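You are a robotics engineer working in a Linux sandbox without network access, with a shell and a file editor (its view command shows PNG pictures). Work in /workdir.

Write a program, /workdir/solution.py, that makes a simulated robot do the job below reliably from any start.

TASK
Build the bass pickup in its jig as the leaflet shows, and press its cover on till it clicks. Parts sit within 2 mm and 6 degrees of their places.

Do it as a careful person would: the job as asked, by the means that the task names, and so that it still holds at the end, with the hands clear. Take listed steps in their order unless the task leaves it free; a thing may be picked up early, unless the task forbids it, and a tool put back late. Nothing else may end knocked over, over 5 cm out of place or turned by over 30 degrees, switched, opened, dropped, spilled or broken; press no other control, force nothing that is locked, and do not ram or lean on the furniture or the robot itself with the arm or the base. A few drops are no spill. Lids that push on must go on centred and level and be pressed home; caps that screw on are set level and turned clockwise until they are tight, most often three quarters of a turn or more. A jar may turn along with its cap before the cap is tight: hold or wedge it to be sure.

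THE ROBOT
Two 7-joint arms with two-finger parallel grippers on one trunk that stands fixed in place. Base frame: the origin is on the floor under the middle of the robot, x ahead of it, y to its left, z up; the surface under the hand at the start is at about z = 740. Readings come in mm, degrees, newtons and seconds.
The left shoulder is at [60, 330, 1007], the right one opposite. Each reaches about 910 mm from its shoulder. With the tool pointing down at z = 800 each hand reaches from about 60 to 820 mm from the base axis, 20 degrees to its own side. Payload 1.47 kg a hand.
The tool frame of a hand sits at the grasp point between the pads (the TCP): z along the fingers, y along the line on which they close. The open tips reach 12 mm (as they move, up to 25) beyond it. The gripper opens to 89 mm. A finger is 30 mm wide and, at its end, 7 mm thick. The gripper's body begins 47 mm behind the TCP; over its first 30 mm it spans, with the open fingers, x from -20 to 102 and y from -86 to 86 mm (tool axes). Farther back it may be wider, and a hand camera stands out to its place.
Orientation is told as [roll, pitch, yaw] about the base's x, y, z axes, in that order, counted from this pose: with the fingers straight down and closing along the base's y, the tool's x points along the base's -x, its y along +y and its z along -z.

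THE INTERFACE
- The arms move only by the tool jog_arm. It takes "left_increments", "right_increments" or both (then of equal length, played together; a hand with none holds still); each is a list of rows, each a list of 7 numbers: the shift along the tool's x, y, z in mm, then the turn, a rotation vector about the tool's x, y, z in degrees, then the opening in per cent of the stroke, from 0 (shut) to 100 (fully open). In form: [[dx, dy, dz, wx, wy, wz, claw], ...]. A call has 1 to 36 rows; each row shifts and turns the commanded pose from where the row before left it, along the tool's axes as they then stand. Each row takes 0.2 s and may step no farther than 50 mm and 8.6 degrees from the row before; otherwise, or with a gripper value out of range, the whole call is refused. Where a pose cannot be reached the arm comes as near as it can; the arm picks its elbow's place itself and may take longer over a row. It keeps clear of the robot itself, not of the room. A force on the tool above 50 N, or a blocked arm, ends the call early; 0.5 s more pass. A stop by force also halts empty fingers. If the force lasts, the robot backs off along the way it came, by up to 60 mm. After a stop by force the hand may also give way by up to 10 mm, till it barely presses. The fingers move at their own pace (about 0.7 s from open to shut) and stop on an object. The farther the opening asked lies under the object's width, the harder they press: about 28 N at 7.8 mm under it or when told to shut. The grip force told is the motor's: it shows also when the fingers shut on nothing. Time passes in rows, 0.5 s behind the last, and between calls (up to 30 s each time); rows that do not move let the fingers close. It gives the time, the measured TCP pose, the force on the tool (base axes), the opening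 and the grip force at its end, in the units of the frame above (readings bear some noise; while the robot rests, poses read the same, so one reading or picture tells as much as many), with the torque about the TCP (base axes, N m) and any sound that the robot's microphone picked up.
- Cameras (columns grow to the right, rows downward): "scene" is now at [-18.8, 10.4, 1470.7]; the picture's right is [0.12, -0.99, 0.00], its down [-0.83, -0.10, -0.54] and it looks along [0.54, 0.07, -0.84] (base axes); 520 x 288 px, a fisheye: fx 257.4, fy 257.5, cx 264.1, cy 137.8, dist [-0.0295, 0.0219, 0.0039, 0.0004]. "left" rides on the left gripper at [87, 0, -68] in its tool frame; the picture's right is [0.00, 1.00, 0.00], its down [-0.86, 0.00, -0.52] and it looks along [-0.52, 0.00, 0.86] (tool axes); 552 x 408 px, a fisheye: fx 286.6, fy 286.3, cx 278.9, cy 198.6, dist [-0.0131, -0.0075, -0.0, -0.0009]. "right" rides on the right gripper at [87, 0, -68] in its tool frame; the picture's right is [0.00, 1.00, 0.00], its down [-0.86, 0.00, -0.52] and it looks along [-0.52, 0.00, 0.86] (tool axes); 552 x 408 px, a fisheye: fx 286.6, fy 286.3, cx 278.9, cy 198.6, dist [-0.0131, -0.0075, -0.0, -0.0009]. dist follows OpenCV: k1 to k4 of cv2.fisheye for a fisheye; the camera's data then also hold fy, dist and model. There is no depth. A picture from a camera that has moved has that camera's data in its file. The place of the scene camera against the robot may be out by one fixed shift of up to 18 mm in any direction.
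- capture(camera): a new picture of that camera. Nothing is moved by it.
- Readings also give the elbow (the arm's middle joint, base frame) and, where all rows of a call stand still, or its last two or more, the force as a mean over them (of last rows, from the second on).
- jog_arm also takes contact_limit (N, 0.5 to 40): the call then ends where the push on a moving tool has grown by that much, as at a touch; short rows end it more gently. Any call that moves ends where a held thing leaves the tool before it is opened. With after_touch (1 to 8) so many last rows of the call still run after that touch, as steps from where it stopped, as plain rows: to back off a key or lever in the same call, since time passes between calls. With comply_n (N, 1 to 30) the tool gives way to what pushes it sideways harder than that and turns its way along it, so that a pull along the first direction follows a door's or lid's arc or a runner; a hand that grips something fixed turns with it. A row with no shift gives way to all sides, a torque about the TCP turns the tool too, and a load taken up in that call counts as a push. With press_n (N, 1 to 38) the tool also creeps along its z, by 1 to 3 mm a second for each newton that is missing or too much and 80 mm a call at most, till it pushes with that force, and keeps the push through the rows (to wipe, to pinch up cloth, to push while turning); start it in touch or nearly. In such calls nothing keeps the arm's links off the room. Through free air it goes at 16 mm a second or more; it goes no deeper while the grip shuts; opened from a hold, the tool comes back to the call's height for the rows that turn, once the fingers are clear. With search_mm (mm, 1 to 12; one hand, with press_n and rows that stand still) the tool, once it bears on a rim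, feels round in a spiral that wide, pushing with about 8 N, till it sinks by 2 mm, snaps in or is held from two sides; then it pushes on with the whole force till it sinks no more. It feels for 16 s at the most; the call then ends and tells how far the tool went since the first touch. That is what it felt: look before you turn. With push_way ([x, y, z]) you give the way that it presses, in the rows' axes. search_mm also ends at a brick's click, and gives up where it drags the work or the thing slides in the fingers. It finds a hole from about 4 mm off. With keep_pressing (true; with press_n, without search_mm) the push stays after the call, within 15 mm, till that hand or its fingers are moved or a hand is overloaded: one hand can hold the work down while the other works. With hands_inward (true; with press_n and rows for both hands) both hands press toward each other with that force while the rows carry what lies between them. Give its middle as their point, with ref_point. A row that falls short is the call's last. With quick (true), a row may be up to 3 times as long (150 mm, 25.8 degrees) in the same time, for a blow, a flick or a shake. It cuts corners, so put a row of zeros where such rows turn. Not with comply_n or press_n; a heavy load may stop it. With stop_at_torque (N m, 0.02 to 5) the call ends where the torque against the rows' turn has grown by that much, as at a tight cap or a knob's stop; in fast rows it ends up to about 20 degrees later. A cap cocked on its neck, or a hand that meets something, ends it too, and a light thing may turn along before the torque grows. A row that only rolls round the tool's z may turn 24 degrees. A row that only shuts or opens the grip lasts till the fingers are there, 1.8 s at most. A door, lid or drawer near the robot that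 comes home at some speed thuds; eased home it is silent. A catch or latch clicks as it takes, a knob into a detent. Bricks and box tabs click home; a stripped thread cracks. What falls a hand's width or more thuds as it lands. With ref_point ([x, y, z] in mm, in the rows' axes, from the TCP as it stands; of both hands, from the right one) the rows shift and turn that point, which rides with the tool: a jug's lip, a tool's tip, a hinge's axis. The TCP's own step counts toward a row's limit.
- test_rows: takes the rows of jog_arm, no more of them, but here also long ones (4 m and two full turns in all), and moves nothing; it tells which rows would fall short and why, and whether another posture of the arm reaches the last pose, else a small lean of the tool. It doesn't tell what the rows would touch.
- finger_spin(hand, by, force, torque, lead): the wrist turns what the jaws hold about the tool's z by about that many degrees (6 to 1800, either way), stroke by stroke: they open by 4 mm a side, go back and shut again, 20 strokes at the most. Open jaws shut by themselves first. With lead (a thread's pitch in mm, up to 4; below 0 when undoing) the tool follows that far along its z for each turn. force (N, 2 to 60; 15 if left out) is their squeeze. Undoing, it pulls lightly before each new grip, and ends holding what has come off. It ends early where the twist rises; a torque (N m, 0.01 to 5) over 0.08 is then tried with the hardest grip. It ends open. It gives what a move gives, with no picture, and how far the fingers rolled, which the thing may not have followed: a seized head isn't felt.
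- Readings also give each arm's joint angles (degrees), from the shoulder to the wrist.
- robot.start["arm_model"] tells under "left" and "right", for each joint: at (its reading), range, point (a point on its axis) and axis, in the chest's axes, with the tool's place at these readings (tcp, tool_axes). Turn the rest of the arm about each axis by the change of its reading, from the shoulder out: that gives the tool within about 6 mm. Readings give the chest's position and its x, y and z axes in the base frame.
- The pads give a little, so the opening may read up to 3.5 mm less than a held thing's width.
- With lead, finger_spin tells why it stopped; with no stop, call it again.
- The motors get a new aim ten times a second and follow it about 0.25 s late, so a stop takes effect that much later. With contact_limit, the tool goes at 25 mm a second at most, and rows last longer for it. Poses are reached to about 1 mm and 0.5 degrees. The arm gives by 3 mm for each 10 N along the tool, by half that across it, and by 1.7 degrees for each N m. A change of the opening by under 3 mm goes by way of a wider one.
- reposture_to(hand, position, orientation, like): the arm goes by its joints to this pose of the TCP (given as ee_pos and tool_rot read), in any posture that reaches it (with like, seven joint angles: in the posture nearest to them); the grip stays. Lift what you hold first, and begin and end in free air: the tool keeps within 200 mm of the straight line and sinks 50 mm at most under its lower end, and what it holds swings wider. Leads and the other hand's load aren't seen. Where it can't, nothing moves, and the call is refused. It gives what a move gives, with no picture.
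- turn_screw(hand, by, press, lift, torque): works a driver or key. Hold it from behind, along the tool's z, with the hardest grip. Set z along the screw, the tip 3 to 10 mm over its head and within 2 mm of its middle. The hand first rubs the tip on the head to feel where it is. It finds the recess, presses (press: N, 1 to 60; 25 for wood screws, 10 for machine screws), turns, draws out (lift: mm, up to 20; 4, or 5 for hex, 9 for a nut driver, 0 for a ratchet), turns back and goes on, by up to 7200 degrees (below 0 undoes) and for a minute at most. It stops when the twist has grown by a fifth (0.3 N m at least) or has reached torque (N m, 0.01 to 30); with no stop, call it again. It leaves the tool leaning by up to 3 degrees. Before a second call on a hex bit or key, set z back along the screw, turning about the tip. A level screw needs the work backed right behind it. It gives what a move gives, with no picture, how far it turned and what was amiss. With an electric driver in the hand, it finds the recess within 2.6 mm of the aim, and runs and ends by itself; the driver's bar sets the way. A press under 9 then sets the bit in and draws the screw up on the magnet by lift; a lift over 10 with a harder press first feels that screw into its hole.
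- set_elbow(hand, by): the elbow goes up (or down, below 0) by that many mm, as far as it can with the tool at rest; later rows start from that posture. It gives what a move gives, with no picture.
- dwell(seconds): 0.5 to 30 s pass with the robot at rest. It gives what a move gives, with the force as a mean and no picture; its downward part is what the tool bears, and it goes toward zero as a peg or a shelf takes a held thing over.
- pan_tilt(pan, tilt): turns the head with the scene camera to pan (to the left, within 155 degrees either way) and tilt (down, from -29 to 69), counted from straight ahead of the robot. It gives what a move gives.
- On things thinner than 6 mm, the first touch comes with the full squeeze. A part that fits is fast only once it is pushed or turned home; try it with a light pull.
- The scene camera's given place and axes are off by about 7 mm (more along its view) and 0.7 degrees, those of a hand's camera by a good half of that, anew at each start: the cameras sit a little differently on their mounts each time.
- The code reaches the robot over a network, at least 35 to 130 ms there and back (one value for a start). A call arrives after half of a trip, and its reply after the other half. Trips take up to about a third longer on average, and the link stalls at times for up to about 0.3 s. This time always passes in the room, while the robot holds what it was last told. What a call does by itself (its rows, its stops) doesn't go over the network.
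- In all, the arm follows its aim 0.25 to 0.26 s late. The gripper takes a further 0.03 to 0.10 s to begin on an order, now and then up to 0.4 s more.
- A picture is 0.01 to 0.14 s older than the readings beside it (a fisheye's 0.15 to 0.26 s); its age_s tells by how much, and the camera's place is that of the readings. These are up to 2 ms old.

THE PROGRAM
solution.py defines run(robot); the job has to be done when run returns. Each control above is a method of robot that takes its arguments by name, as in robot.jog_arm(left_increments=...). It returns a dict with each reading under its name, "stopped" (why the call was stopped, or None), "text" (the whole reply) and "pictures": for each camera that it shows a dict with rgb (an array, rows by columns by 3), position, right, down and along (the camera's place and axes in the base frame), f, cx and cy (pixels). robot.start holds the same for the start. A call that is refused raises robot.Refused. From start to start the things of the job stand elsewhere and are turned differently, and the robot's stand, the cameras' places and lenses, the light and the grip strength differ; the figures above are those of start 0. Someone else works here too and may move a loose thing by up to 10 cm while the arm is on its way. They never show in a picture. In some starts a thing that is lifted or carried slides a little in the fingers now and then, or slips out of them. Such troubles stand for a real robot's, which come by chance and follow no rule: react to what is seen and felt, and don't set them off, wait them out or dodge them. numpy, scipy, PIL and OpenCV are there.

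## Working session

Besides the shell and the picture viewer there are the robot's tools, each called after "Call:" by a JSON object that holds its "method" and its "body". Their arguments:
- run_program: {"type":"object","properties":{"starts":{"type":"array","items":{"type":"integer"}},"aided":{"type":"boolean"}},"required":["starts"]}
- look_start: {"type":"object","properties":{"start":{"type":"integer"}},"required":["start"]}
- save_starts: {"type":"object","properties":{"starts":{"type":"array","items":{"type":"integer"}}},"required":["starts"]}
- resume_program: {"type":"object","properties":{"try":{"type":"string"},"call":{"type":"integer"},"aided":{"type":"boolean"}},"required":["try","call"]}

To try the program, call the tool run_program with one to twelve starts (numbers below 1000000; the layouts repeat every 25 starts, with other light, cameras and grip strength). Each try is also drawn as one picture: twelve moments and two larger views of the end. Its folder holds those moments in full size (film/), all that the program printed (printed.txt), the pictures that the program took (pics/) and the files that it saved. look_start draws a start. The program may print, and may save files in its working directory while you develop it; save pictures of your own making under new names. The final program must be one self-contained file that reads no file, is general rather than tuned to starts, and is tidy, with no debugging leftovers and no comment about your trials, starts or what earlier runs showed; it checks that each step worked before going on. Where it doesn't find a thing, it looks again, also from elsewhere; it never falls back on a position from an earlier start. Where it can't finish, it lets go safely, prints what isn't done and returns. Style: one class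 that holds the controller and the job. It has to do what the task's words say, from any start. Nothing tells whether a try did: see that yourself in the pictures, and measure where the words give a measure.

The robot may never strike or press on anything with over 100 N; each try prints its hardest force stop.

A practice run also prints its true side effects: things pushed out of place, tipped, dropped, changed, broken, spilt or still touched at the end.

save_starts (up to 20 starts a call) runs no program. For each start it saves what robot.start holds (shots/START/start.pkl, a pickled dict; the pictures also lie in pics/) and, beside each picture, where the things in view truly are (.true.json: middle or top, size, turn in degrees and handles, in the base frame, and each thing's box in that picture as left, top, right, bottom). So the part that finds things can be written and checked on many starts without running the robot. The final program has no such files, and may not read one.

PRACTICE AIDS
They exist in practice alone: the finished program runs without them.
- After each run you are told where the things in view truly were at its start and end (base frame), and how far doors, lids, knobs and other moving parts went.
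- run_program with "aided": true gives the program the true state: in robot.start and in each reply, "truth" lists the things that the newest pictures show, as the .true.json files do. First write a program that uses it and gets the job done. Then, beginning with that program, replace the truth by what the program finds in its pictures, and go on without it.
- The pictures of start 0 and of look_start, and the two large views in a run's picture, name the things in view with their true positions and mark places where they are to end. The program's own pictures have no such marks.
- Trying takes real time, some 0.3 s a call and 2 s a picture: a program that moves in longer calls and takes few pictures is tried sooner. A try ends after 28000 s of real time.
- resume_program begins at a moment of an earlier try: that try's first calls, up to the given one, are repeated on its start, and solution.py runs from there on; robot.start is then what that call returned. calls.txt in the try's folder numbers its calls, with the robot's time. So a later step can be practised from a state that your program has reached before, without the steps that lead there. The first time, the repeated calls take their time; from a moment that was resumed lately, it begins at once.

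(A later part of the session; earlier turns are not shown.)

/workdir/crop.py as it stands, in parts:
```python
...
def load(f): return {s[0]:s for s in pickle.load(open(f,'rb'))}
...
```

View /workdir/v/m.png

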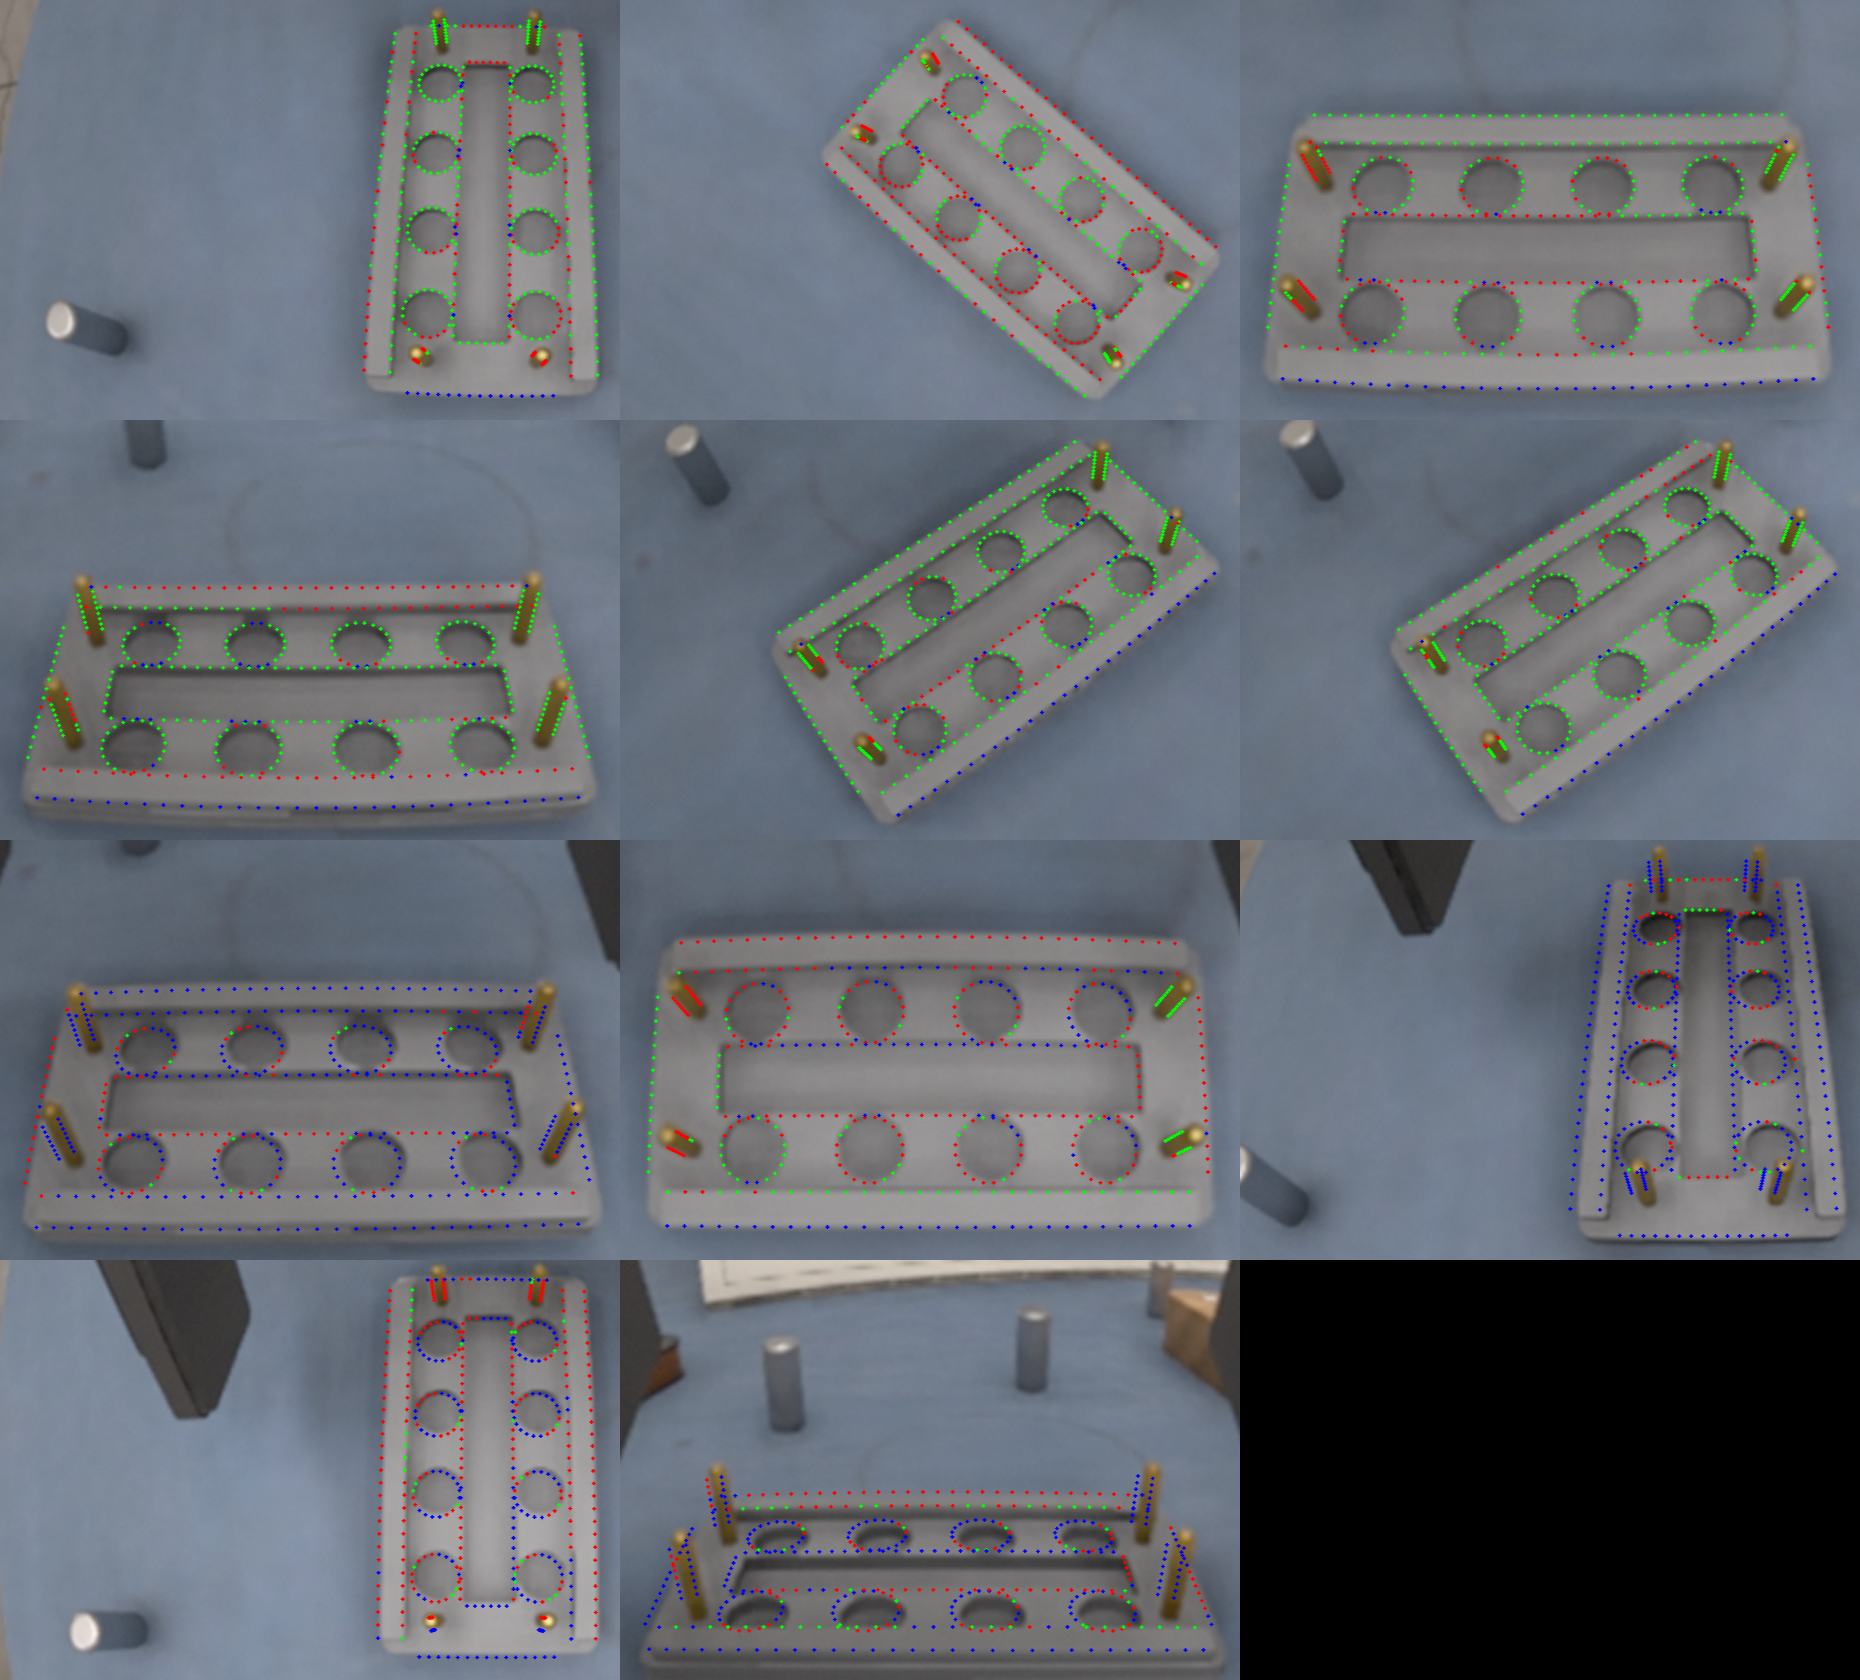

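```bash
cd /workdir && ls && cat base.py && cat geo.py && cat ef.py
```

```text
ba1.py
ba2.py
base.py
crop.py
ef.py
geo.py
m1.py
m2.py
m3.py
m4.py
mont.py
pics
runs
shots
solution.py
start0
v
import numpy as np, cv2, pickle
from scipy.spatial.transform import Rotation as Rot
R0=np.diag([-1.,1.,-1.])
def rpy(r):
    return Rot.from_euler('xyz',r,degrees=True).as_matrix()@R0
class Base:
    def __init__(s,robot):
        s.r=robot; s.last=dict(robot.start); s.shots=[]
        s.claw={h:min(100.,s.last[h+'_opening']/0.885) for h in('left','right')}
        s.cmd={h:s.pose(h) for h in ('left','right')}
        np.set_printoptions(precision=2,suppress=True,linewidth=200)
    def pose(s,h):
        return np.array(s.last[h+'_ee_pos'],float), rpy(s.last[h+'_tool_rot'])
    def upd(s,o):
        s.last.update(o); return o
    def rows(s,h,p,R,claw=None,step=40,astep=7):
        p0,Ra=s.cmd[h]
        if claw is not None: s.claw[h]=claw
        rv=Rot.from_matrix(Ra.T@R).as_rotvec()
        n=int(max(1,np.ceil(np.linalg.norm(p-p0)/step),np.ceil(np.degrees(np.linalg.norm(rv))/astep)))
        out=[];pc,Rc=p0.copy(),Ra.copy()
        for i in range(1,n+1):
            Ri=Ra@Rot.from_rotvec(rv*i/n).as_matrix()
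            d=np.round(Rc.T@(p0+(p-p0)*i/n-pc),1); w=np.round(np.degrees(Rot.from_matrix(Rc.T@Ri).as_rotvec()),1)
            pc=pc+Rc@d; Rc=Rc@Rot.from_rotvec(np.radians(w)).as_matrix()
            out.append([*map(float,d),*map(float,w),float(s.claw[h])])
        return out,(pc,Rc)
    def show(s,h,t,o):
        print(t,h,'->',o[h+'_ee_pos'],o[h+'_tool_rot'],'F',o[h+'_wrist_force'],'T',o[h+'_torque'],'op',o[h+'_opening'],o[h+'_gripper_force'],o['stopped'],o['time'],o[h+'_joint angles'],
          {k:v for k,v in o.items() if not k.startswith(('left_','right_','chest','head','text','time','stopped','pictures','truth','left joints','right joints'))})
    def go(s,h,p,r,claw=None,step=40,still=0,**kw):
        R=rpy(r) if np.ndim(r)==1 else r
        rows,c=s.rows(h,np.array(p,float),R,claw,step)
        rows+=[[0,0,0,0,0,0,float(s.claw[h])]]*still
        for i in range(0,len(rows),36):
            o=s.upd(s.r.jog_arm(**{h+'_increments':rows[i:i+36]},**kw))
        m=s.pose(h)
        s.cmd[h]=c if not o['stopped'] and np.linalg.norm(m[0]-c[0])<3 else m
        s.show(h,'go %s'%np.round(p,1),o)
        return o
    def snap(s,h,name,settle=True):
        if settle: s.upd(s.r.dwell(seconds=0.5))
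        o=s.r.capture(camera=h)
        p=o['pictures'][h]
        s.shots.append((name,h,p,{k:v for k,v in s.last.items() if k!='pictures'},o.get('truth')))
        cv2.imwrite(name+'.png',p['rgb'][:,:,::-1])
        return p
    def save(s):
        pickle.dump(s.shots,open('shots.pkl','wb'))
    def view(s,h,name,target,yaw,pitch,dist,roll=0,up=0.3):
        R=rpy([roll,pitch,yaw])
        d=R@np.array([-np.sin(0.545-up),0,np.cos(0.545-up)])
        cam=np.array(target)-d*dist
        p=cam-R@np.array([87,0,-68.])
        s.go(h,p,R); s.snap(h,name)
    def fk(s,h,q):
        m=s.r.start['arm_model'][h];R=np.eye(3);t=np.zeros(3);A=[];P=[]
        for a,p,d in zip(np.array(m['axis']),np.array(m['point']),np.radians(np.array(q)-m['at'])):
            A.append(R@a);P.append(R@p+t);Q=Rot.from_rotvec(a*d).as_matrix();t=t+R@(p-Q@p);R=R@Q
        c=np.array(s.r.start['chest position'])
        return R@m['tcp']+t+c,R@np.array(m['tool_axes']).T,np.array(A),np.array(P)+c
    def ik(s,h,p,R):
        sg=1 if h=='right' else -1
        az=np.degrees(np.arctan2(p[1]+330*sg,p[0]-60));yaw=np.degrees(np.arctan2(-R[1,0],-R[0,0]))
        q=np.array([sg*az,30,0,100,0,60,(sg*(az-yaw))%360-180.])
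        for i in range(40):
            p1,R1,A,P=s.fk(h,q)
            e=np.r_[(p-p1)/300,Rot.from_matrix(R@R1.T).as_rotvec()]
            J=np.r_[np.cross(A,p1-P).T/300,A.T];J[:,2]=0
            q+=np.degrees(np.clip(np.linalg.solve(J.T@J+1e-3*np.eye(7),J.T@e),-.3,.3))
        return q,np.linalg.norm(p-p1)
    def swing(s,h,p,r):
        R=rpy(r) if np.ndim(r)==1 else r
        q,e=s.ik(h,np.array(p,float),R)
        o=s.upd(s.r.reposture_to(hand=h,position=[float(v) for v in p],orientation=[float(v) for v in Rot.from_matrix(R@R0).as_euler('xyz',degrees=True)],like=[float(v) for v in q]))
        s.cmd[h]=s.pose(h);s.show(h,'swing %s %.1f'%(q,e),o)
import numpy as np, cv2
from scipy.spatial.transform import Rotation as Rot
def project(p,X,C=None,pos=None):
    C=np.c_[p['right'],p['down'],p['along']] if C is None else C
    pos=p['position'] if pos is None else pos
    Y=(np.asarray(X,float)-pos)@C
    r=np.hypot(Y[...,0],Y[...,1]); th=np.arctan2(r,Y[...,2]); k=p['dist']; t2=th*th
    d=th*(1+t2*(k[0]+t2*(k[1]+t2*(k[2]+t2*k[3]))))/np.maximum(r,1e-9)
    return np.stack([p['f']*d*Y[...,0]+p['cx'],p['fy']*d*Y[...,1]+p['cy']],-1)
def ray(p,uv,C=None):
    C=np.c_[p['right'],p['down'],p['along']] if C is None else C
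    uv=np.asarray(uv,float)
    x=(uv[...,0]-p['cx'])/p['f'];y=(uv[...,1]-p['cy'])/p['fy'];d=np.hypot(x,y);th=d.copy();k=p['dist']
    for _ in range(8):
        t2=th*th; th=d/(1+t2*(k[0]+t2*(k[1]+t2*(k[2]+t2*k[3]))))
    s=np.sin(th)/np.maximum(d,1e-9)
    return np.stack([x*s,y*s,np.cos(th)],-1)@C.T
import numpy as np,cv2
from crop import *
from scipy.optimize import least_squares
from scipy.ndimage import gaussian_filter1d
np.set_printoptions(precision=2,suppress=True,linewidth=200)
GAM=[1.,1.];LUM=np.array([.3,.5,.2]);BLUE=np.array([-.7,0,.7])
def line(a,b,n,w,step=1.5,trim=2,hide=0):
    a,b=np.array(a,float),np.array(b,float);L=np.linalg.norm(b-a);t=(b-a)/L
    k=max(2,int(round(L)/step)) if not isinstance(step,int) else step
    P=a+np.linspace(trim,L-trim,k)[:,None]*t
    return np.c_[P,np.tile(np.r_[t,n,w,hide],(k,1))]
def rect(cx,cy,z,l,wd,w,k=(40,20),trim=2,hide=0):
    return np.vstack([line([cx-l/2,cy+s*wd/2,z],[cx+l/2,cy+s*wd/2,z],[0,s,0],w,k[0],trim,hide) for s in(-1,1)]+[line([cx+s*l/2,cy-wd/2,z],[cx+s*l/2,cy+wd/2,z],[s,0,0],w,k[1],trim,hide) for s in(-1,1)])
def arc(cx,cy,z,r,w,k=20,a0=0,a1=360,hide=0):
    a=np.radians(a0+(np.arange(k)+.5)/k*(a1-a0));n=np.c_[np.cos(a),np.sin(a),0*a]
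    return np.c_[n*r+[cx,cy,z],-n[:,1],n[:,0],0*a,n,np.tile(np.r_[w,hide],(k,1))]
def place(M,x,y,yaw):
    R=Rot.from_euler('z',yaw,degrees=True).as_matrix();M=M.copy()
    M[:,:3]=M[:,:3]@R.T+[x,y,0];M[:,3:6]=M[:,3:6]@R.T;M[:,6:9]=M[:,6:9]@R.T
    return M
def measure(p,he,M,reach):
    C,pos=cam(p,he);X=M[:,:3]
    uv=project(p,X,C,pos);t=project(p,X+.1*M[:,3:6],C,pos)-uv;t/=np.linalg.norm(t,axis=1)[:,None]
    n=np.c_[-t[:,1],t[:,0]];n*=np.sign(((project(p,X+.1*M[:,6:9],C,pos)-uv)*n).sum(1))[:,None]
    s=np.arange(-reach-2,reach+2.01,.25)
    img=(255*(p['rgb']/255.)**GAM[0]).astype('f4');prof=0
    for o in(-.7,0,.7):
        q=(uv[:,None]+s[None,:,None]*n[:,None]+o*t[:,None]).astype('f4')
        prof=prof+cv2.remap(img,q[...,0],q[...,1],cv2.INTER_CUBIC)/3
    g=gaussian_filter1d((prof*M[:,None,9:12]).sum(2),2.,axis=1,order=1,mode='nearest')*4
    gi=g[:,8:-8];k=np.argmax(gi*(1-.3*(s[8:-8]/reach)**2),1)+8
    i=np.arange(len(M))
    for _ in range(3): k=np.clip(k+(g[i,k+1]>g[i,k])-(g[i,k-1]>g[i,k]).astype(int),1,len(s)-2)
    a,b,c=g[i,k-1],g[i,k],g[i,k+1]
    d=s[k]+.25*np.clip((a-c)/np.minimum(2*(a-2*b+c),-1e-6),-1,1)
    facing=((pos-X)*M[:,6:9]).sum(1)/np.linalg.norm(pos-X,axis=1)
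    ok=(b>GAM[1])&(abs(d)<reach)&(uv[:,0]>4)&(uv[:,0]<547)&(uv[:,1]>4)&(uv[:,1]<403)&(M[:,12]*facing<=-0.02*abs(M[:,12]))&(prof.max(2).max(1)>255*(40/255)**GAM[0])
    return uv+d[:,None]*n,n,ok,b
def fit(views,he,model,x0,free,freehe=(),reaches=(8,5,3,2,1.5,1.5),out=None,T=None):
    x=dict(x0);he={h:np.array(v,float) for h,v in he.items()}
    def unpack(v):
        y=dict(x);y.update(zip(free,v));H=dict(he)
        for i,h in enumerate(freehe):H[h]=v[len(free)+6*i:len(free)+6*i+6]
        return y,H
    for reach in reaches:
        obs=[measure(s[2],he[s[1]],model(x,cam(s[2],he[s[1]])[1]),reach) for s in views]
        v0=np.r_[[x[k] for k in free],*[he[h] for h in freehe]]
        def res(v):
            y,H=unpack(v);r=[]
            for s,(uv,n,ok,b) in zip(views,obs):
                C,pos=cam(s[2],H[s[1]])
                r.append((((project(s[2],model(y,pos)[ok,:3],C,pos)-uv[ok])*n[ok]).sum(1)))
            return np.concatenate(r+[(v-v0)*.3])
        r=least_squares(res,v0,loss='cauchy',f_scale=reach/5)
        x,he=unpack(r.x)
    print({k:round(float(x[k]),2) for k in free},{h:he[h] for h in freehe},'mad',np.median(abs(r.fun)).round(3),len(r.fun))
    if out:
        ims=[]
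        for s,(uv,n,ok,b) in zip(views,obs):
            C,pos=cam(s[2],he[s[1]]);q=project(s[2],model(x,pos)[:,:3],C,pos)
            lo=np.maximum(q.min(0)-10,0).astype(int);hi=np.minimum(q.max(0)+10,[552,408]).astype(int)
            k=min(620/(hi-lo)[0],420/(hi-lo)[1])
            im=cv2.warpAffine((255*(s[2]['rgb']/255.)**.7).astype('u1'),np.array([[k,0,-lo[0]*k],[0,k,-lo[1]*k]]),(620,420),flags=cv2.INTER_CUBIC)
            e=abs(((q-uv)*n).sum(1))
            for a,o,d in zip(q,ok,e):
                cv2.circle(im,tuple(np.round((a-lo)*k*4).astype(int)),5,(0,255,0) if o and d<.4 else (255,0,0) if o else (0,0,255),-1,cv2.LINE_AA,2)
            ims.append(im[::-1,::-1])
        sheet(ims,3,out)
    return x,he
HL=[-3.06,-3.14,2.82,-0.07,0.04,0.06]
def post(cx,cy,z0,z1,r,w,pos,k=8):
    d=np.array([pos[0]-cx,pos[1]-cy,0]);d/=np.linalg.norm(d);n=np.array([-d[1],d[0],0])
    return np.vstack([line(np.array([cx,cy,z0])+s*r*n,np.array([cx,cy,z1])+s*r*n,s*n,w,k,0) for s in(-1,1)])
def local(pos,x):
    return Rot.from_euler('z',-x['yaw'],degrees=True).apply(pos-[x['x'],x['y'],0])
```

```bash
cd /workdir && cat crop.py && cat mont.py && for f in m1.py m2.py m3.py m4.py; do echo "#### $f"; cat $f; done; tail -40 solution.py
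```

```text
import pickle,numpy as np,cv2,sys
from geo import *
def cam(p,he):
    C=np.c_[p['right'],p['down'],p['along']]
    u,_,vt=np.linalg.svd(C);C=u@vt
    return C@Rot.from_rotvec(np.radians(he[3:6])).as_matrix(), p['position']+C@np.array(he[:3])
def look(p,he,T,w=130,h=80,res=0.14,gain=1.0):
    # virtual pinhole aimed at T
    C,pos=cam(p,he);T=np.array(T,float)
    z=T-pos;z/=np.linalg.norm(z);x=-C[:,0]+z*(z@C[:,0]);x/=np.linalg.norm(x);y=np.cross(z,x)
    gx=np.arange(-w/2,w/2,res);gy=np.arange(-h/2,h/2,res)
    X=T+gx[None,:,None]*x+gy[:,None,None]*y
    uv=project(p,X,C,pos).astype('f4')
    im=cv2.remap(p['rgb'],uv[...,0],uv[...,1],cv2.INTER_CUBIC)
    return np.clip(255*(im/255.)**gain,0,255).astype('u1')
def sheet(ims,cols,out):
    h=max(i.shape[0] for i in ims);w=max(i.shape[1] for i in ims)
    W=np.zeros((h*((len(ims)+cols-1)//cols),w*cols,3),'u1')
    for k,i in enumerate(ims): W[(k//cols)*h:(k//cols)*h+i.shape[0],(k%cols)*w:(k%cols)*w+i.shape[1]]=i
    cv2.imwrite(out,W[:,:,::-1])
def load(f): return {s[0]:s for s in pickle.load(open(f,'rb'))}
def ortho(p,he,c,yaw,w,h,res=0.15,gain=1.,grid=10):
    C,pos=cam(p,he);a=np.radians(yaw)
    u=np.array([np.cos(a),np.sin(a),0]);v=np.array([np.sin(a),-np.cos(a),0])
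    gx=np.arange(-w/2,w/2,res);gy=np.arange(-h/2,h/2,res)
    X=np.array(c,float)+gx[None,:,None]*u+gy[:,None,None]*v
    uv=project(p,X,C,pos).astype('f4')
    im=cv2.remap(p['rgb'],uv[...,0],uv[...,1],cv2.INTER_CUBIC)
    im=np.clip(255*(im/255.)**gain,0,255).astype('u1')
    if grid:
        for x in np.arange(-200,201,grid):
            for y in np.arange(-200,201,grid):
                cv2.circle(im,(int(round((x+w/2)/res)),int(round((y+h/2)/res))),2 if x and y else 3,(255,0,0) if x and y else (0,255,0),-1)
    return im
HR=[0.238,4.028,0.945,-0.419,0.769,0.285]
import sys
from PIL import Image
def mont(out,files,cols=2,scale=1.5,rot=180):
    ims=[Image.open(f).convert('RGB') for f in files]
    ims=[i.rotate(rot).resize((int(i.width*scale),int(i.height*scale)),Image.LANCZOS) for i in ims]
    w=max(i.width for i in ims);h=max(i.height for i in ims)
    W=Image.new('RGB',(w*cols,h*((len(ims)+cols-1)//cols)))
    for k,i in enumerate(ims): W.paste(i,((k%cols)*w,(k//cols)*h))
    W.save(out)
if __name__=='__main__':
    mont(sys.argv[1],sys.argv[4:],int(sys.argv[2]),float(sys.argv[3]))
#### m1.py
from ef import *
S=load('runs/006_start0/shots.pkl');S3=load('runs/003_start0/shots.pkl')
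def jig(x,pos):
    M=np.vstack([rect(0,0,x['z'],x['L'],x['W'],LUM),rect(0,x['ly'],x['z']+x['lz'],x['lL'],x['lW'],[0,-.3,-.7],(30,6)),rect(0,x['oy'],x['z']+x['oz'],x['oL'],x['oW'],BLUE,(30,20),6,1)])
    return place(M,x['x'],x['y'],x['yaw'])
x0=dict(x=675,y=60,yaw=-90,z=762,L=92.4,W=48.4,ly=-43,lz=0,lL=72,lW=14,oy=-6,oL=150,oW=98,oz=0)
he={'right':HR,'left':np.zeros(6)}
x,he=fit([S[n] for n in('s3','s4','s5','s0','s1','s2')],he,jig,x0,['x','y','z','yaw'])
VL=[S['l%d'%i] for i in range(6)]
x,he=fit(VL,he,jig,x,[],['left'],reaches=(16,12,8,5,3,2))
x,he=fit(VL,he,jig,x,list(x0),['left'],reaches=(3,2,1.5),out='v/m.png')
x,he=fit(VL+[S[n] for n in('s3','s4','s5')],he,jig,x,list(x0),['left'],reaches=(3,2,1.5),out='v/m.png')
#### m2.py
from ef import *
from base import rpy
S=load('runs/006_start0/shots.pkl');S3=load('runs/003_start0/shots.pkl')
def jig(x,pos):
    M=np.vstack([rect(0,0,x['z'],x['L'],x['W'],LUM),rect(0,x['ly'],x['z']+x['lz'],x['lL'],x['lW'],[0,-.3,-.7],(30,6)),rect(0,x['oy'],x['z']+x['oz'],x['oL'],x['oW'],BLUE,(30,20),6,1)])
    return place(M,x['x'],x['y'],x['yaw'])
x0=dict(x=675,y=60,yaw=-90,z=762,L=92.8,W=48.8,ly=-43,lz=0.3,lL=72,lW=14,oy=-6,oL=150,oW=100,oz=-.5)
he={'right':HR,'left':[-3.26, -2.85,  1.39, -0.06,  0.11, -0.02]}
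VL=[S['l%d'%i] for i in range(6)]
x,he=fit(VL,he,jig,x0,['x','y','z','yaw'],['left'],reaches=(5,3,2,1.5))
x,he=fit(VL,he,jig,x,['x','y','z','yaw','L','W','ly','lz','lL','lW','oy','oW','oz'],['left'],reaches=(2,1.5))
for n in ['l%d'%i for i in range(6)]+['s%d'%i for i in range(6)]:
    s=S[n];h=s[1];R=rpy(s[3][h+'_tool_rot'])
    print(n,np.array(s[3][h+'_ee_pos'])+R@[86.7,0,-67.7]-s[2]['position'],end=' ')
    fit([S[n]],he,jig,x,['x','y','z','yaw'],reaches=(4,2,1.5))
#### m3.py
from ef import *
S=load('runs/006_start0/shots.pkl');S3=load('runs/003_start0/shots.pkl')
he={'right':HR,'left':HL}
def plate(x,pos):
    q=local(pos,x)
    M=[arc(i*19,j*23,x['z'],x['r'],LUM) for i in(-1.5,-.5,.5,1.5) for j in(-.5,.5)]
    M+=[rect(0,0,x['z'],x['cL'],x['cW'],LUM,(30,6),1.5)]
    M+=[post(i*x['px'],j*x['py'],x['z']+3,757,x['pr'],BLUE,q) for i in(-1,1) for j in(-1,1)]
    M+=[line([-42,s*x['ro'],x['rz']],[42,s*x['ro'],x['rz']],[0,s,0],[-1,0,.3],30,0,1) for s in(-1,1)]
    M+=[line([-42,s*x['ri'],x['rz']],[42,s*x['ri'],x['rz']],[0,s,0],LUM,30,0,0) for s in(-1,1)]
    M+=[line([s*x['e'],-15,x['z']],[s*x['e'],15,x['z']],[s,0,0],[-1,0,.3],15,0,1) for s in(-1,1)]
    return place(np.vstack(M),x['x'],x['y'],x['yaw'])
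x0=dict(x=588.8,y=238.6,yaw=-102,z=745,r=5,cL=69,cW=11.6,px=39,py=11.5,pr=1.5,ro=24,ri=18,rz=748,e=46)
V=[S['l%d'%i] for i in (6,7,8,9,10,14)]+[S3['d%d'%i] for i in (0,1,2,3,4)]
x,he=fit(V,he,plate,x0,['x','y','z','yaw'],reaches=(5,3,2))
x,he=fit(V,he,plate,x,list(x0),reaches=(3,2,1.5),out='v/m.png')
def coil(x,pos):
    M=[arc(i*19,0,x['z'],x['r'],LUM) for i in(-1.5,-.5,.5,1.5)]+[arc(i*x['px'],0,x['z'],x['pr'],LUM,12) for i in(-1,1)]
    w=[0,0,1]
    M+=[line([-32,s*x['w'],x['z']],[32,s*x['w'],x['z']],[0,s,0],w,30,0,1) for s in(-1,1)]+[arc(s*(x['e']-x['w']),0,x['z'],x['w'],w,16,-90*s,180-90*s,1) for s in(-1,1)]
    return place(np.vstack(M),x['x'],x['y'],x['yaw'])
x0=dict(x=603.8,y=35.6,yaw=-95,z=753,r=5,px=39,pr=1.8,w=11,e=43)
x,he=fit([S['l%d'%i] for i in range(6)],he,coil,x0,['x','y','z','yaw'],reaches=(5,3,2))
x,he=fit([S['l%d'%i] for i in range(6)],he,coil,x,list(x0),reaches=(2,1.5))
x0.update(x=603,y=36)
V=[S['s%d'%i] for i in (3,4,5,6)]+[S3['c4'],S3['c5']]
x,he=fit(V,he,coil,x0,['x','y','z','yaw'],reaches=(5,3,2))
x,he=fit(V,he,coil,x,list(x0),reaches=(2,1.5),out='v/m2.png')
x0.update(x=699.8,y=321.6,yaw=147)
x,he=fit([S['l15']],he,coil,x0,['x','y','z','yaw'],reaches=(5,3,2))
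x,he=fit([S['l15']],he,coil,x,['x','y','z','yaw','r','px','pr','w','e'],reaches=(2,1.5))
def cover(x,pos):
    M=[arc(i*19,j*23,x['z'],x['r'],LUM) for i in(-1.5,-.5,.5,1.5) for j in(-.5,.5)]
    M+=[rect(0,0,x['oz'],x['L'],x['W'],-LUM,(30,16),6,1)]
    return place(np.vstack(M),x['x'],x['y'],x['yaw'])
x0=dict(x=531,y=-176,yaw=173,z=759.5,oz=760,r=5,L=97,W=53)
x,he=fit([S['r%d'%i] for i in range(14)],he,cover,x0,list(x0),reaches=(3,2,1.5))
def bar(x,pos):
    return place(rect(0,0,x['z'],x['L'],x['W'],[1,0,0],(30,6),1.5,1),x['x'],x['y'],x['yaw'])
x0=dict(x=541,y=103,yaw=-96,z=760,L=68,W=11)
x,he=fit([S['s6'],S['s5'],S3['c2'],S3['c3'],S3['c4'],S3['c5']],he,bar,x0,list(x0),reaches=(3,2,1.5))
#### m4.py
from ef import *
S=load('runs/006_start0/shots.pkl')
he={'right':HR,'left':HL}
src=open('m3.py').read()
import re
for name in ('plate','coil','cover'):
    exec(re.search(r'def %s\(.*?\n    return .*?\n'%name,src,re.S).group(0))
for g in (1.,2.2):
    GAM[:]=g,1/g**2
    print('gamma',g)
    for i in (5,6,7,9,13):
        x0=dict(x=531,y=-176,yaw=173,z=759.,oz=759,r=5,L=97,W=53)
        fit([S['r%d'%i]],he,cover,x0,['x','y','z','yaw','r','L','W'],reaches=(3,2,1.5))
    for n in ('l15',):
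        fit([S[n]],he,coil,dict(x=699.8,y=321.6,yaw=147,z=753,r=5,px=38.5,pr=1.8,w=11,e=43),['x','y','z','yaw','r','px','pr','w','e'],reaches=(3,2,1.5))
    x0=dict(x=589.1,y=238,yaw=-102,z=744.7,r=5.3,cL=69.4,cW=11.8,px=38.5,py=11.5,pr=1.4,ro=24,ri=18.5,rz=747,e=46)
    x,he=fit([S['l%d'%i] for i in (6,7,8,9,10,14)],he,plate,x0,list(x0),reaches=(2,1.5))
        c=np.array(s.r.start['chest position'])
        return R@m['tcp']+t+c,R@np.array(m['tool_axes']).T,np.array(A),np.array(P)+c
    def ik(s,h,p,R):
        sg=1 if h=='right' else -1
        az=np.degrees(np.arctan2(p[1]+330*sg,p[0]-60));yaw=np.degrees(np.arctan2(-R[1,0],-R[0,0]))
        q=np.array([sg*az,30,0,100,0,60,(sg*(az-yaw))%360-180.])
        for i in range(40):
            p1,R1,A,P=s.fk(h,q)
            e=np.r_[(p-p1)/300,Rot.from_matrix(R@R1.T).as_rotvec()]
            J=np.r_[np.cross(A,p1-P).T/300,A.T];J[:,2]=0
            q+=np.degrees(np.clip(np.linalg.solve(J.T@J+1e-3*np.eye(7),J.T@e),-.3,.3))
        return q,np.linalg.norm(p-p1)
    def swing(s,h,p,r):
        R=rpy(r) if np.ndim(r)==1 else r
        q,e=s.ik(h,np.array(p,float),R)
        o=s.upd(s.r.reposture_to(hand=h,position=[float(v) for v in p],orientation=[float(v) for v in Rot.from_matrix(R@R0).as_euler('xyz',degrees=True)],like=[float(v) for v in q]))
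        s.cmd[h]=s.pose(h);s.show(h,'swing %s %.1f'%(q,e),o)
def run(robot):
    b=Base(robot)
    b.swing('left',[400,400,1000],[0,0,180])
    b.swing('right',[400,-300,1000],[0,0,180])
    h='right'
    for p,r in [([550,-200,900],[0,0,180]),([550,-200,820],[0,0,180]),([550,-200,900],[0,0,-90]),([680,-10,850],[0,0,-90]),([680,-10,810],[0,0,-90]),([500,-100,900],[0,0,-150]),([450,-300,900],[0,0,120]),([450,-300,820],[0,0,60]),([450,-300,900],[0,0,170]),([660,60,860],[0,20,-130]),([500,-150,900],[0,0,-130])]:
        b.go(h,p,r)
    b.swing('right',[450,-100,950],[0,0,-90])
    # left gripper seen by the right camera
    b.swing('left',[450,110,950],[0,0,90])
    b.go('left',[450,110,950],[0,0,90],claw=15,still=4)
    b.swing('right',[450,-110,980],[0,-50,90])
    b.snap('right','g0')
    b.go('right',[450,-40,960],[0,-50,90]);b.snap('right','g1')
    b.go('right',[450,-110,980],[0,-50,90])
    b.go('left',[450,110,950],[0,0,180]);b.snap('right','g2')
    b.go('right',[450,-10,960],[0,-50,90]);b.snap('right','g3')
    b.go('right',[450,-110,980],[0,-50,90])
    b.go('left',[450,110,950],[0,0,270]);b.go('right',[450,-10,960],[0,-50,90]);b.snap('right','g4')
    b.go('left',[450,110,950],[0,0,270],claw=60,still=4);b.snap('right','g5')
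    for c in (0,10,25,55,100):
        b.go('left',[450,110,950],[0,0,270],claw=c,still=5);b.snap('left','f%d'%c)
    b.save()
```

View /workdir/start0/pics/000_scene.png

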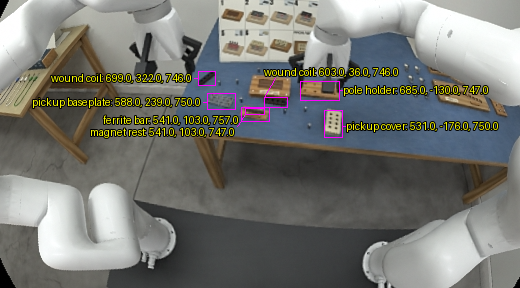

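```bash
cd /workdir && python -c "
import json
for i in range(12):
    import glob
    f=sorted(glob.glob('shots/%d/pics/*scene*.true.json'%i))
    d=json.load(open(f[0]))
    if i==0: print(json.dumps(d)[:3000])
"; ls runs/* | head -80; cat runs/007*/printed.txt | cut -c1-260 | tail -30
```

```text
{"time_s": 0.0, "things": [{"name": "pickup baseplate", "centre": [588.0, 239.0, 750.0], "size": [92.0, 48.0, 21.0], "yaw": -102.0, "tilt": 0, "foot_top_z": [740.0, 761.0], "box": [207, 93, 235, 109]}, {"name": "ferrite bar", "centre": [541.0, 103.0, 757.0], "size": [68.0, 11.0, 6.0], "yaw": -96.0, "tilt": 0, "foot_top_z": [754.0, 760.0], "box": [245, 108, 264, 114]}, {"name": "wound coil", "centre": [603.0, 36.0, 746.0], "size": [86.0, 22.0, 13.0], "yaw": -95.0, "tilt": 0, "foot_top_z": [740.0, 753.0], "box": [264, 97, 287, 107]}, {"name": "wound coil", "centre": [699.0, 322.0, 746.0], "size": [86.0, 22.0, 13.0], "yaw": 147.0, "tilt": 0, "foot_top_z": [740.0, 753.0], "box": [198, 71, 215, 85]}, {"name": "pole piece", "centre": [491.0, 215.0, 752.0], "size": [10.0, 10.0, 24.0], "yaw": 129.0, "tilt": 0, "foot_top_z": [740.0, 764.0]}, {"name": "pole piece", "centre": [683.0, 192.0, 752.0], "size": [10.0, 10.0, 24.0], "yaw": 156.0, "tilt": 0, "foot_top_z": [740.0, 764.0]}, {"name": "pole piece", "centre": [575.0, -75.0, 752.0], "size": [10.0, 10.0, 24.0], "yaw": 37.0, "tilt": 0, "foot_top_z": [740.0, 764.0]}, {"name": "pole piece", "centre": [759.0, 116.0, 752.0], "size": [10.0, 10.0, 24.0], "yaw": -86.0, "tilt": 0, "foot_top_z": [740.0, 764.0]}, {"name": "pole piece", "centre": [503.0, -90.0, 752.0], "size": [10.0, 10.0, 24.0], "yaw": 81.0, "tilt": 0, "foot_top_z": [740.0, 764.0]}, {"name": "pole piece", "centre": [670.0, 261.0, 752.0], "size": [10.0, 10.0, 24.0], "yaw": 5.0,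 "tilt": 0, "foot_top_z": [740.0, 764.0]}, {"name": "pole piece", "centre": [558.0, -3.0, 752.0], "size": [10.0, 10.0, 24.0], "yaw": 38.0, "tilt": 0, "foot_top_z": [740.0, 764.0]}, {"name": "pole piece", "centre": [592.0, 159.0, 752.0], "size": [10.0, 10.0, 24.0], "yaw": 64.0, "tilt": 0, "foot_top_z": [740.0, 764.0]}, {"name": "pickup cover", "centre": [531.0, -176.0, 750.0], "size": [97.0, 53.0, 20.0], "yaw": 173.0, "tilt": 0, "foot_top_z": [740.0, 760.0], "box": [324, 110, 342, 137]}, {"name": "magnet rest", "centre": [541.0, 103.0, 747.0], "size": [96.0, 44.0, 14.0], "yaw": -96.0, "tilt": 0, "foot_top_z": [740.0, 754.0], "box": [241, 107, 269, 121]}, {"name": "pole holder", "centre": [685.0, -130.0, 747.0], "size": [150.0, 76.0, 14.0], "yaw": -90.0, "tilt": 0, "foot_top_z": [740.0, 754.0], "box": [300, 81, 339, 100]}]}
runs/002_start0:
a0.png
b0.png
b1.png
b2.png
b3.png
c0.png
c1.png
c2.png
c3.png
calls.txt
film
film.png
pics
printed.txt
shots.pkl
solution.py

runs/003_start0:
b0.png
b1.png
b2.png
c0.png
c1.png
c2.png
c3.png
c4.png
c5.png
c6.png
c7.png
c8.png
calls.txt
d0.png
d1.png
d2.png
d3.png
d4.png
film
film.png
pics
printed.txt
shots.pkl
solution.py

runs/004_start0:
calls.txt
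film
film.png
pics
printed.txt
shots.pkl
solution.py
t0.png
t1.png
y10.png
y11.png
y12.png
y13.png
y14.png
y15.png
y16.png
y17.png
y18.png
y19.png
y20.png
y21.png
y22.png
y23.png
y24.png
y25.png
y26.png
y27.png
y28.png
y5.png
y6.png
y7.png
y8.png
y9.png
z0.png
z1.png
swing [  5.05 -26.31   0.   136.63  -0.    69.68   5.06] 0.0 right -> [399.7, -299.9, 999.4] [-0.2, 0.0, -179.9] F [-0.8, 0.3, -0.8] T [0.0, -0.04, 0.0] op 88.8 0.2 None 7.3 [3.4, -26.3, 1.3, 136.7, 0.8, 69.6, 4.2] {}
go [ 550 -200  900] right -> [550.4, -200.1, 902.1] [0.4, 0.1, 179.7] F [0.0, 0.0, 0.6] T [-0.03, -0.01, -0.04] op 88.8 0.1 None 9.0 [7.8, 11.1, 7.6, 114.4, -2.3, 54.6, 16.9] {}
go [ 550 -200  820] right -> [550.2, -201.5, 822.5] [0.4, 0.2, 179.7] F [0.3, 0.7, -0.2] T [0.04, -0.04, -0.02] op 88.8 0.0 None 10.2 [8.2, 18.4, 6.9, 119.1, -3.8, 42.6, 17.9] {}
go [ 550 -200  900] right -> [550.1, -200.4, 900.9] [0.1, -0.3, -90.2] F [-0.1, 0.1, 0.4] T [0.01, 0.03, 0.04] op 88.8 0.1 None 13.4 [-2.8, 11.5, 18.7, 114.8, -4.9, 54.3, -71.4] {}
go [680 -10 850] right -> [682.0, -12.7, 852.3] [0.1, -0.3, -90.4] F [0.8, -0.2, -0.2] T [0.0, 0.02, -0.01] op 88.8 0.1 None 15.9 [19.3, 57.1, 16.7, 50.9, -14.9, 73.7, -56.8] {}
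go [680 -10 810] right -> [679.7, -9.9, 806.9] [-0.1, 0.2, -89.8] F [0.9, 0.3, 0.9] T [0.01, 0.01, -0.01] op 88.8 0.0 None 17.6 [18.8, 59.0, 16.7, 55.1, -15.2, 67.6, -56.7] {}
go [ 500 -100  900] right -> [498.6, -97.4, 901.1] [0.0, 0.1, -149.9] F [0.7, 1.2, 0.3] T [-0.03, -0.05, -0.03] op 88.8 0.1 None 20.0 [16.7, 9.3, 11.7, 117.2, -2.4, 53.7, -0.5] {}
go [ 450 -300  900] right -> [451.2, -301.4, 899.2] [0.1, 0.0, 120.1] F [-0.7, -0.9, -1.5] T [0.04, 0.01, -0.01] op 88.8 0.1 None 23.2 [3.7, -9.5, 0.5, 139.1, 0.1, 50.5, 64.0] {}
go [ 450 -300  820] right -> [450.7, -301.6, 820.4] [-0.1, 0.0, 59.9] F [-0.2, 0.7, -0.6] T [0.04, 0.0, 0.01] op 88.8 0.0 None 25.6 [0.5, 0.0, 3.7, 144.3, -0.1, 35.7, 124.4] {}
go [ 450 -300  900] right -> [450.9, -301.1, 900.5] [0.1, 0.2, 170.3] F [0.5, 0.4, -0.3] T [0.04, 0.01, -0.01] op 88.8 0.1 None 29.4 [5.5, -9.9, -1.2, 139.3, -0.5, 50.4, 14.4] {}
go [660  60 860] right -> [664.3, 58.8, 859.3] [0.0, 19.7, -130.2] F [-0.2, 0.2, 0.2] T [0.0, 0.03, 0.0] op 88.8 0.0 None 32.1 [22.0, 43.4, 12.9, 79.9, -3.6, 38.8, -17.5] {}
go [ 500 -150  900] right -> [496.1, -151.5, 899.3] [0.2, 0.2, -129.9] F [-1.0, 0.6, 0.2] T [0.03, 0.0, -0.01] op 88.8 0.1 None 34.1 [10.7, 4.8, 11.8, 123.2, -1.3, 51.8, -26.8] {}
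swing [ 30.54  -2.11   0.   122.27  -0.    59.84 -59.46] 0.0 right -> [449.5, -99.7, 950.0] [0.0, 0.0, -89.7] F [0.2, 0.4, 0.6] T [0.07, 0.0, 0.01] op 88.8 0.1 None 35.5 [14.1, -2.3, 16.3, 122.3, 0.7, 59.9, -60.3] {}
Traceback (most recent call last):
  File "solution.py", line 86, in run
    b.swing('left',[450,110,950],[0,0,90])
    ~~~~~~~^^^^^^^^^^^^^^^^^^^^^^^^^^^^^^^
  File "solution.py", line 75, in swing
    o=s.upd(s.r.reposture_to(hand=h,position=[float(v) for v in p],orientation=[float(v) for v in Rot.from_matrix(R@R0).as_euler('xyz',degrees=True)],like=[float(v) for v in q]))
            ~~~~~~~~~~~~~~~~^^^^^^^^^^^^^^^^^^^^^^^^^^^^^^^^^^^^^^^^^^^^^^^^^^^^^^^^^^^^^^^^^^^^^^^^^^^^^^^^^^^^^^^^^^^^^^^^^^^^^^^^^^^^^^^^^^^^^^^^^^^^^^^^^^^^^^^^^^^^^^^^^^^^^
Refused: it found no way there; nothing moved
```

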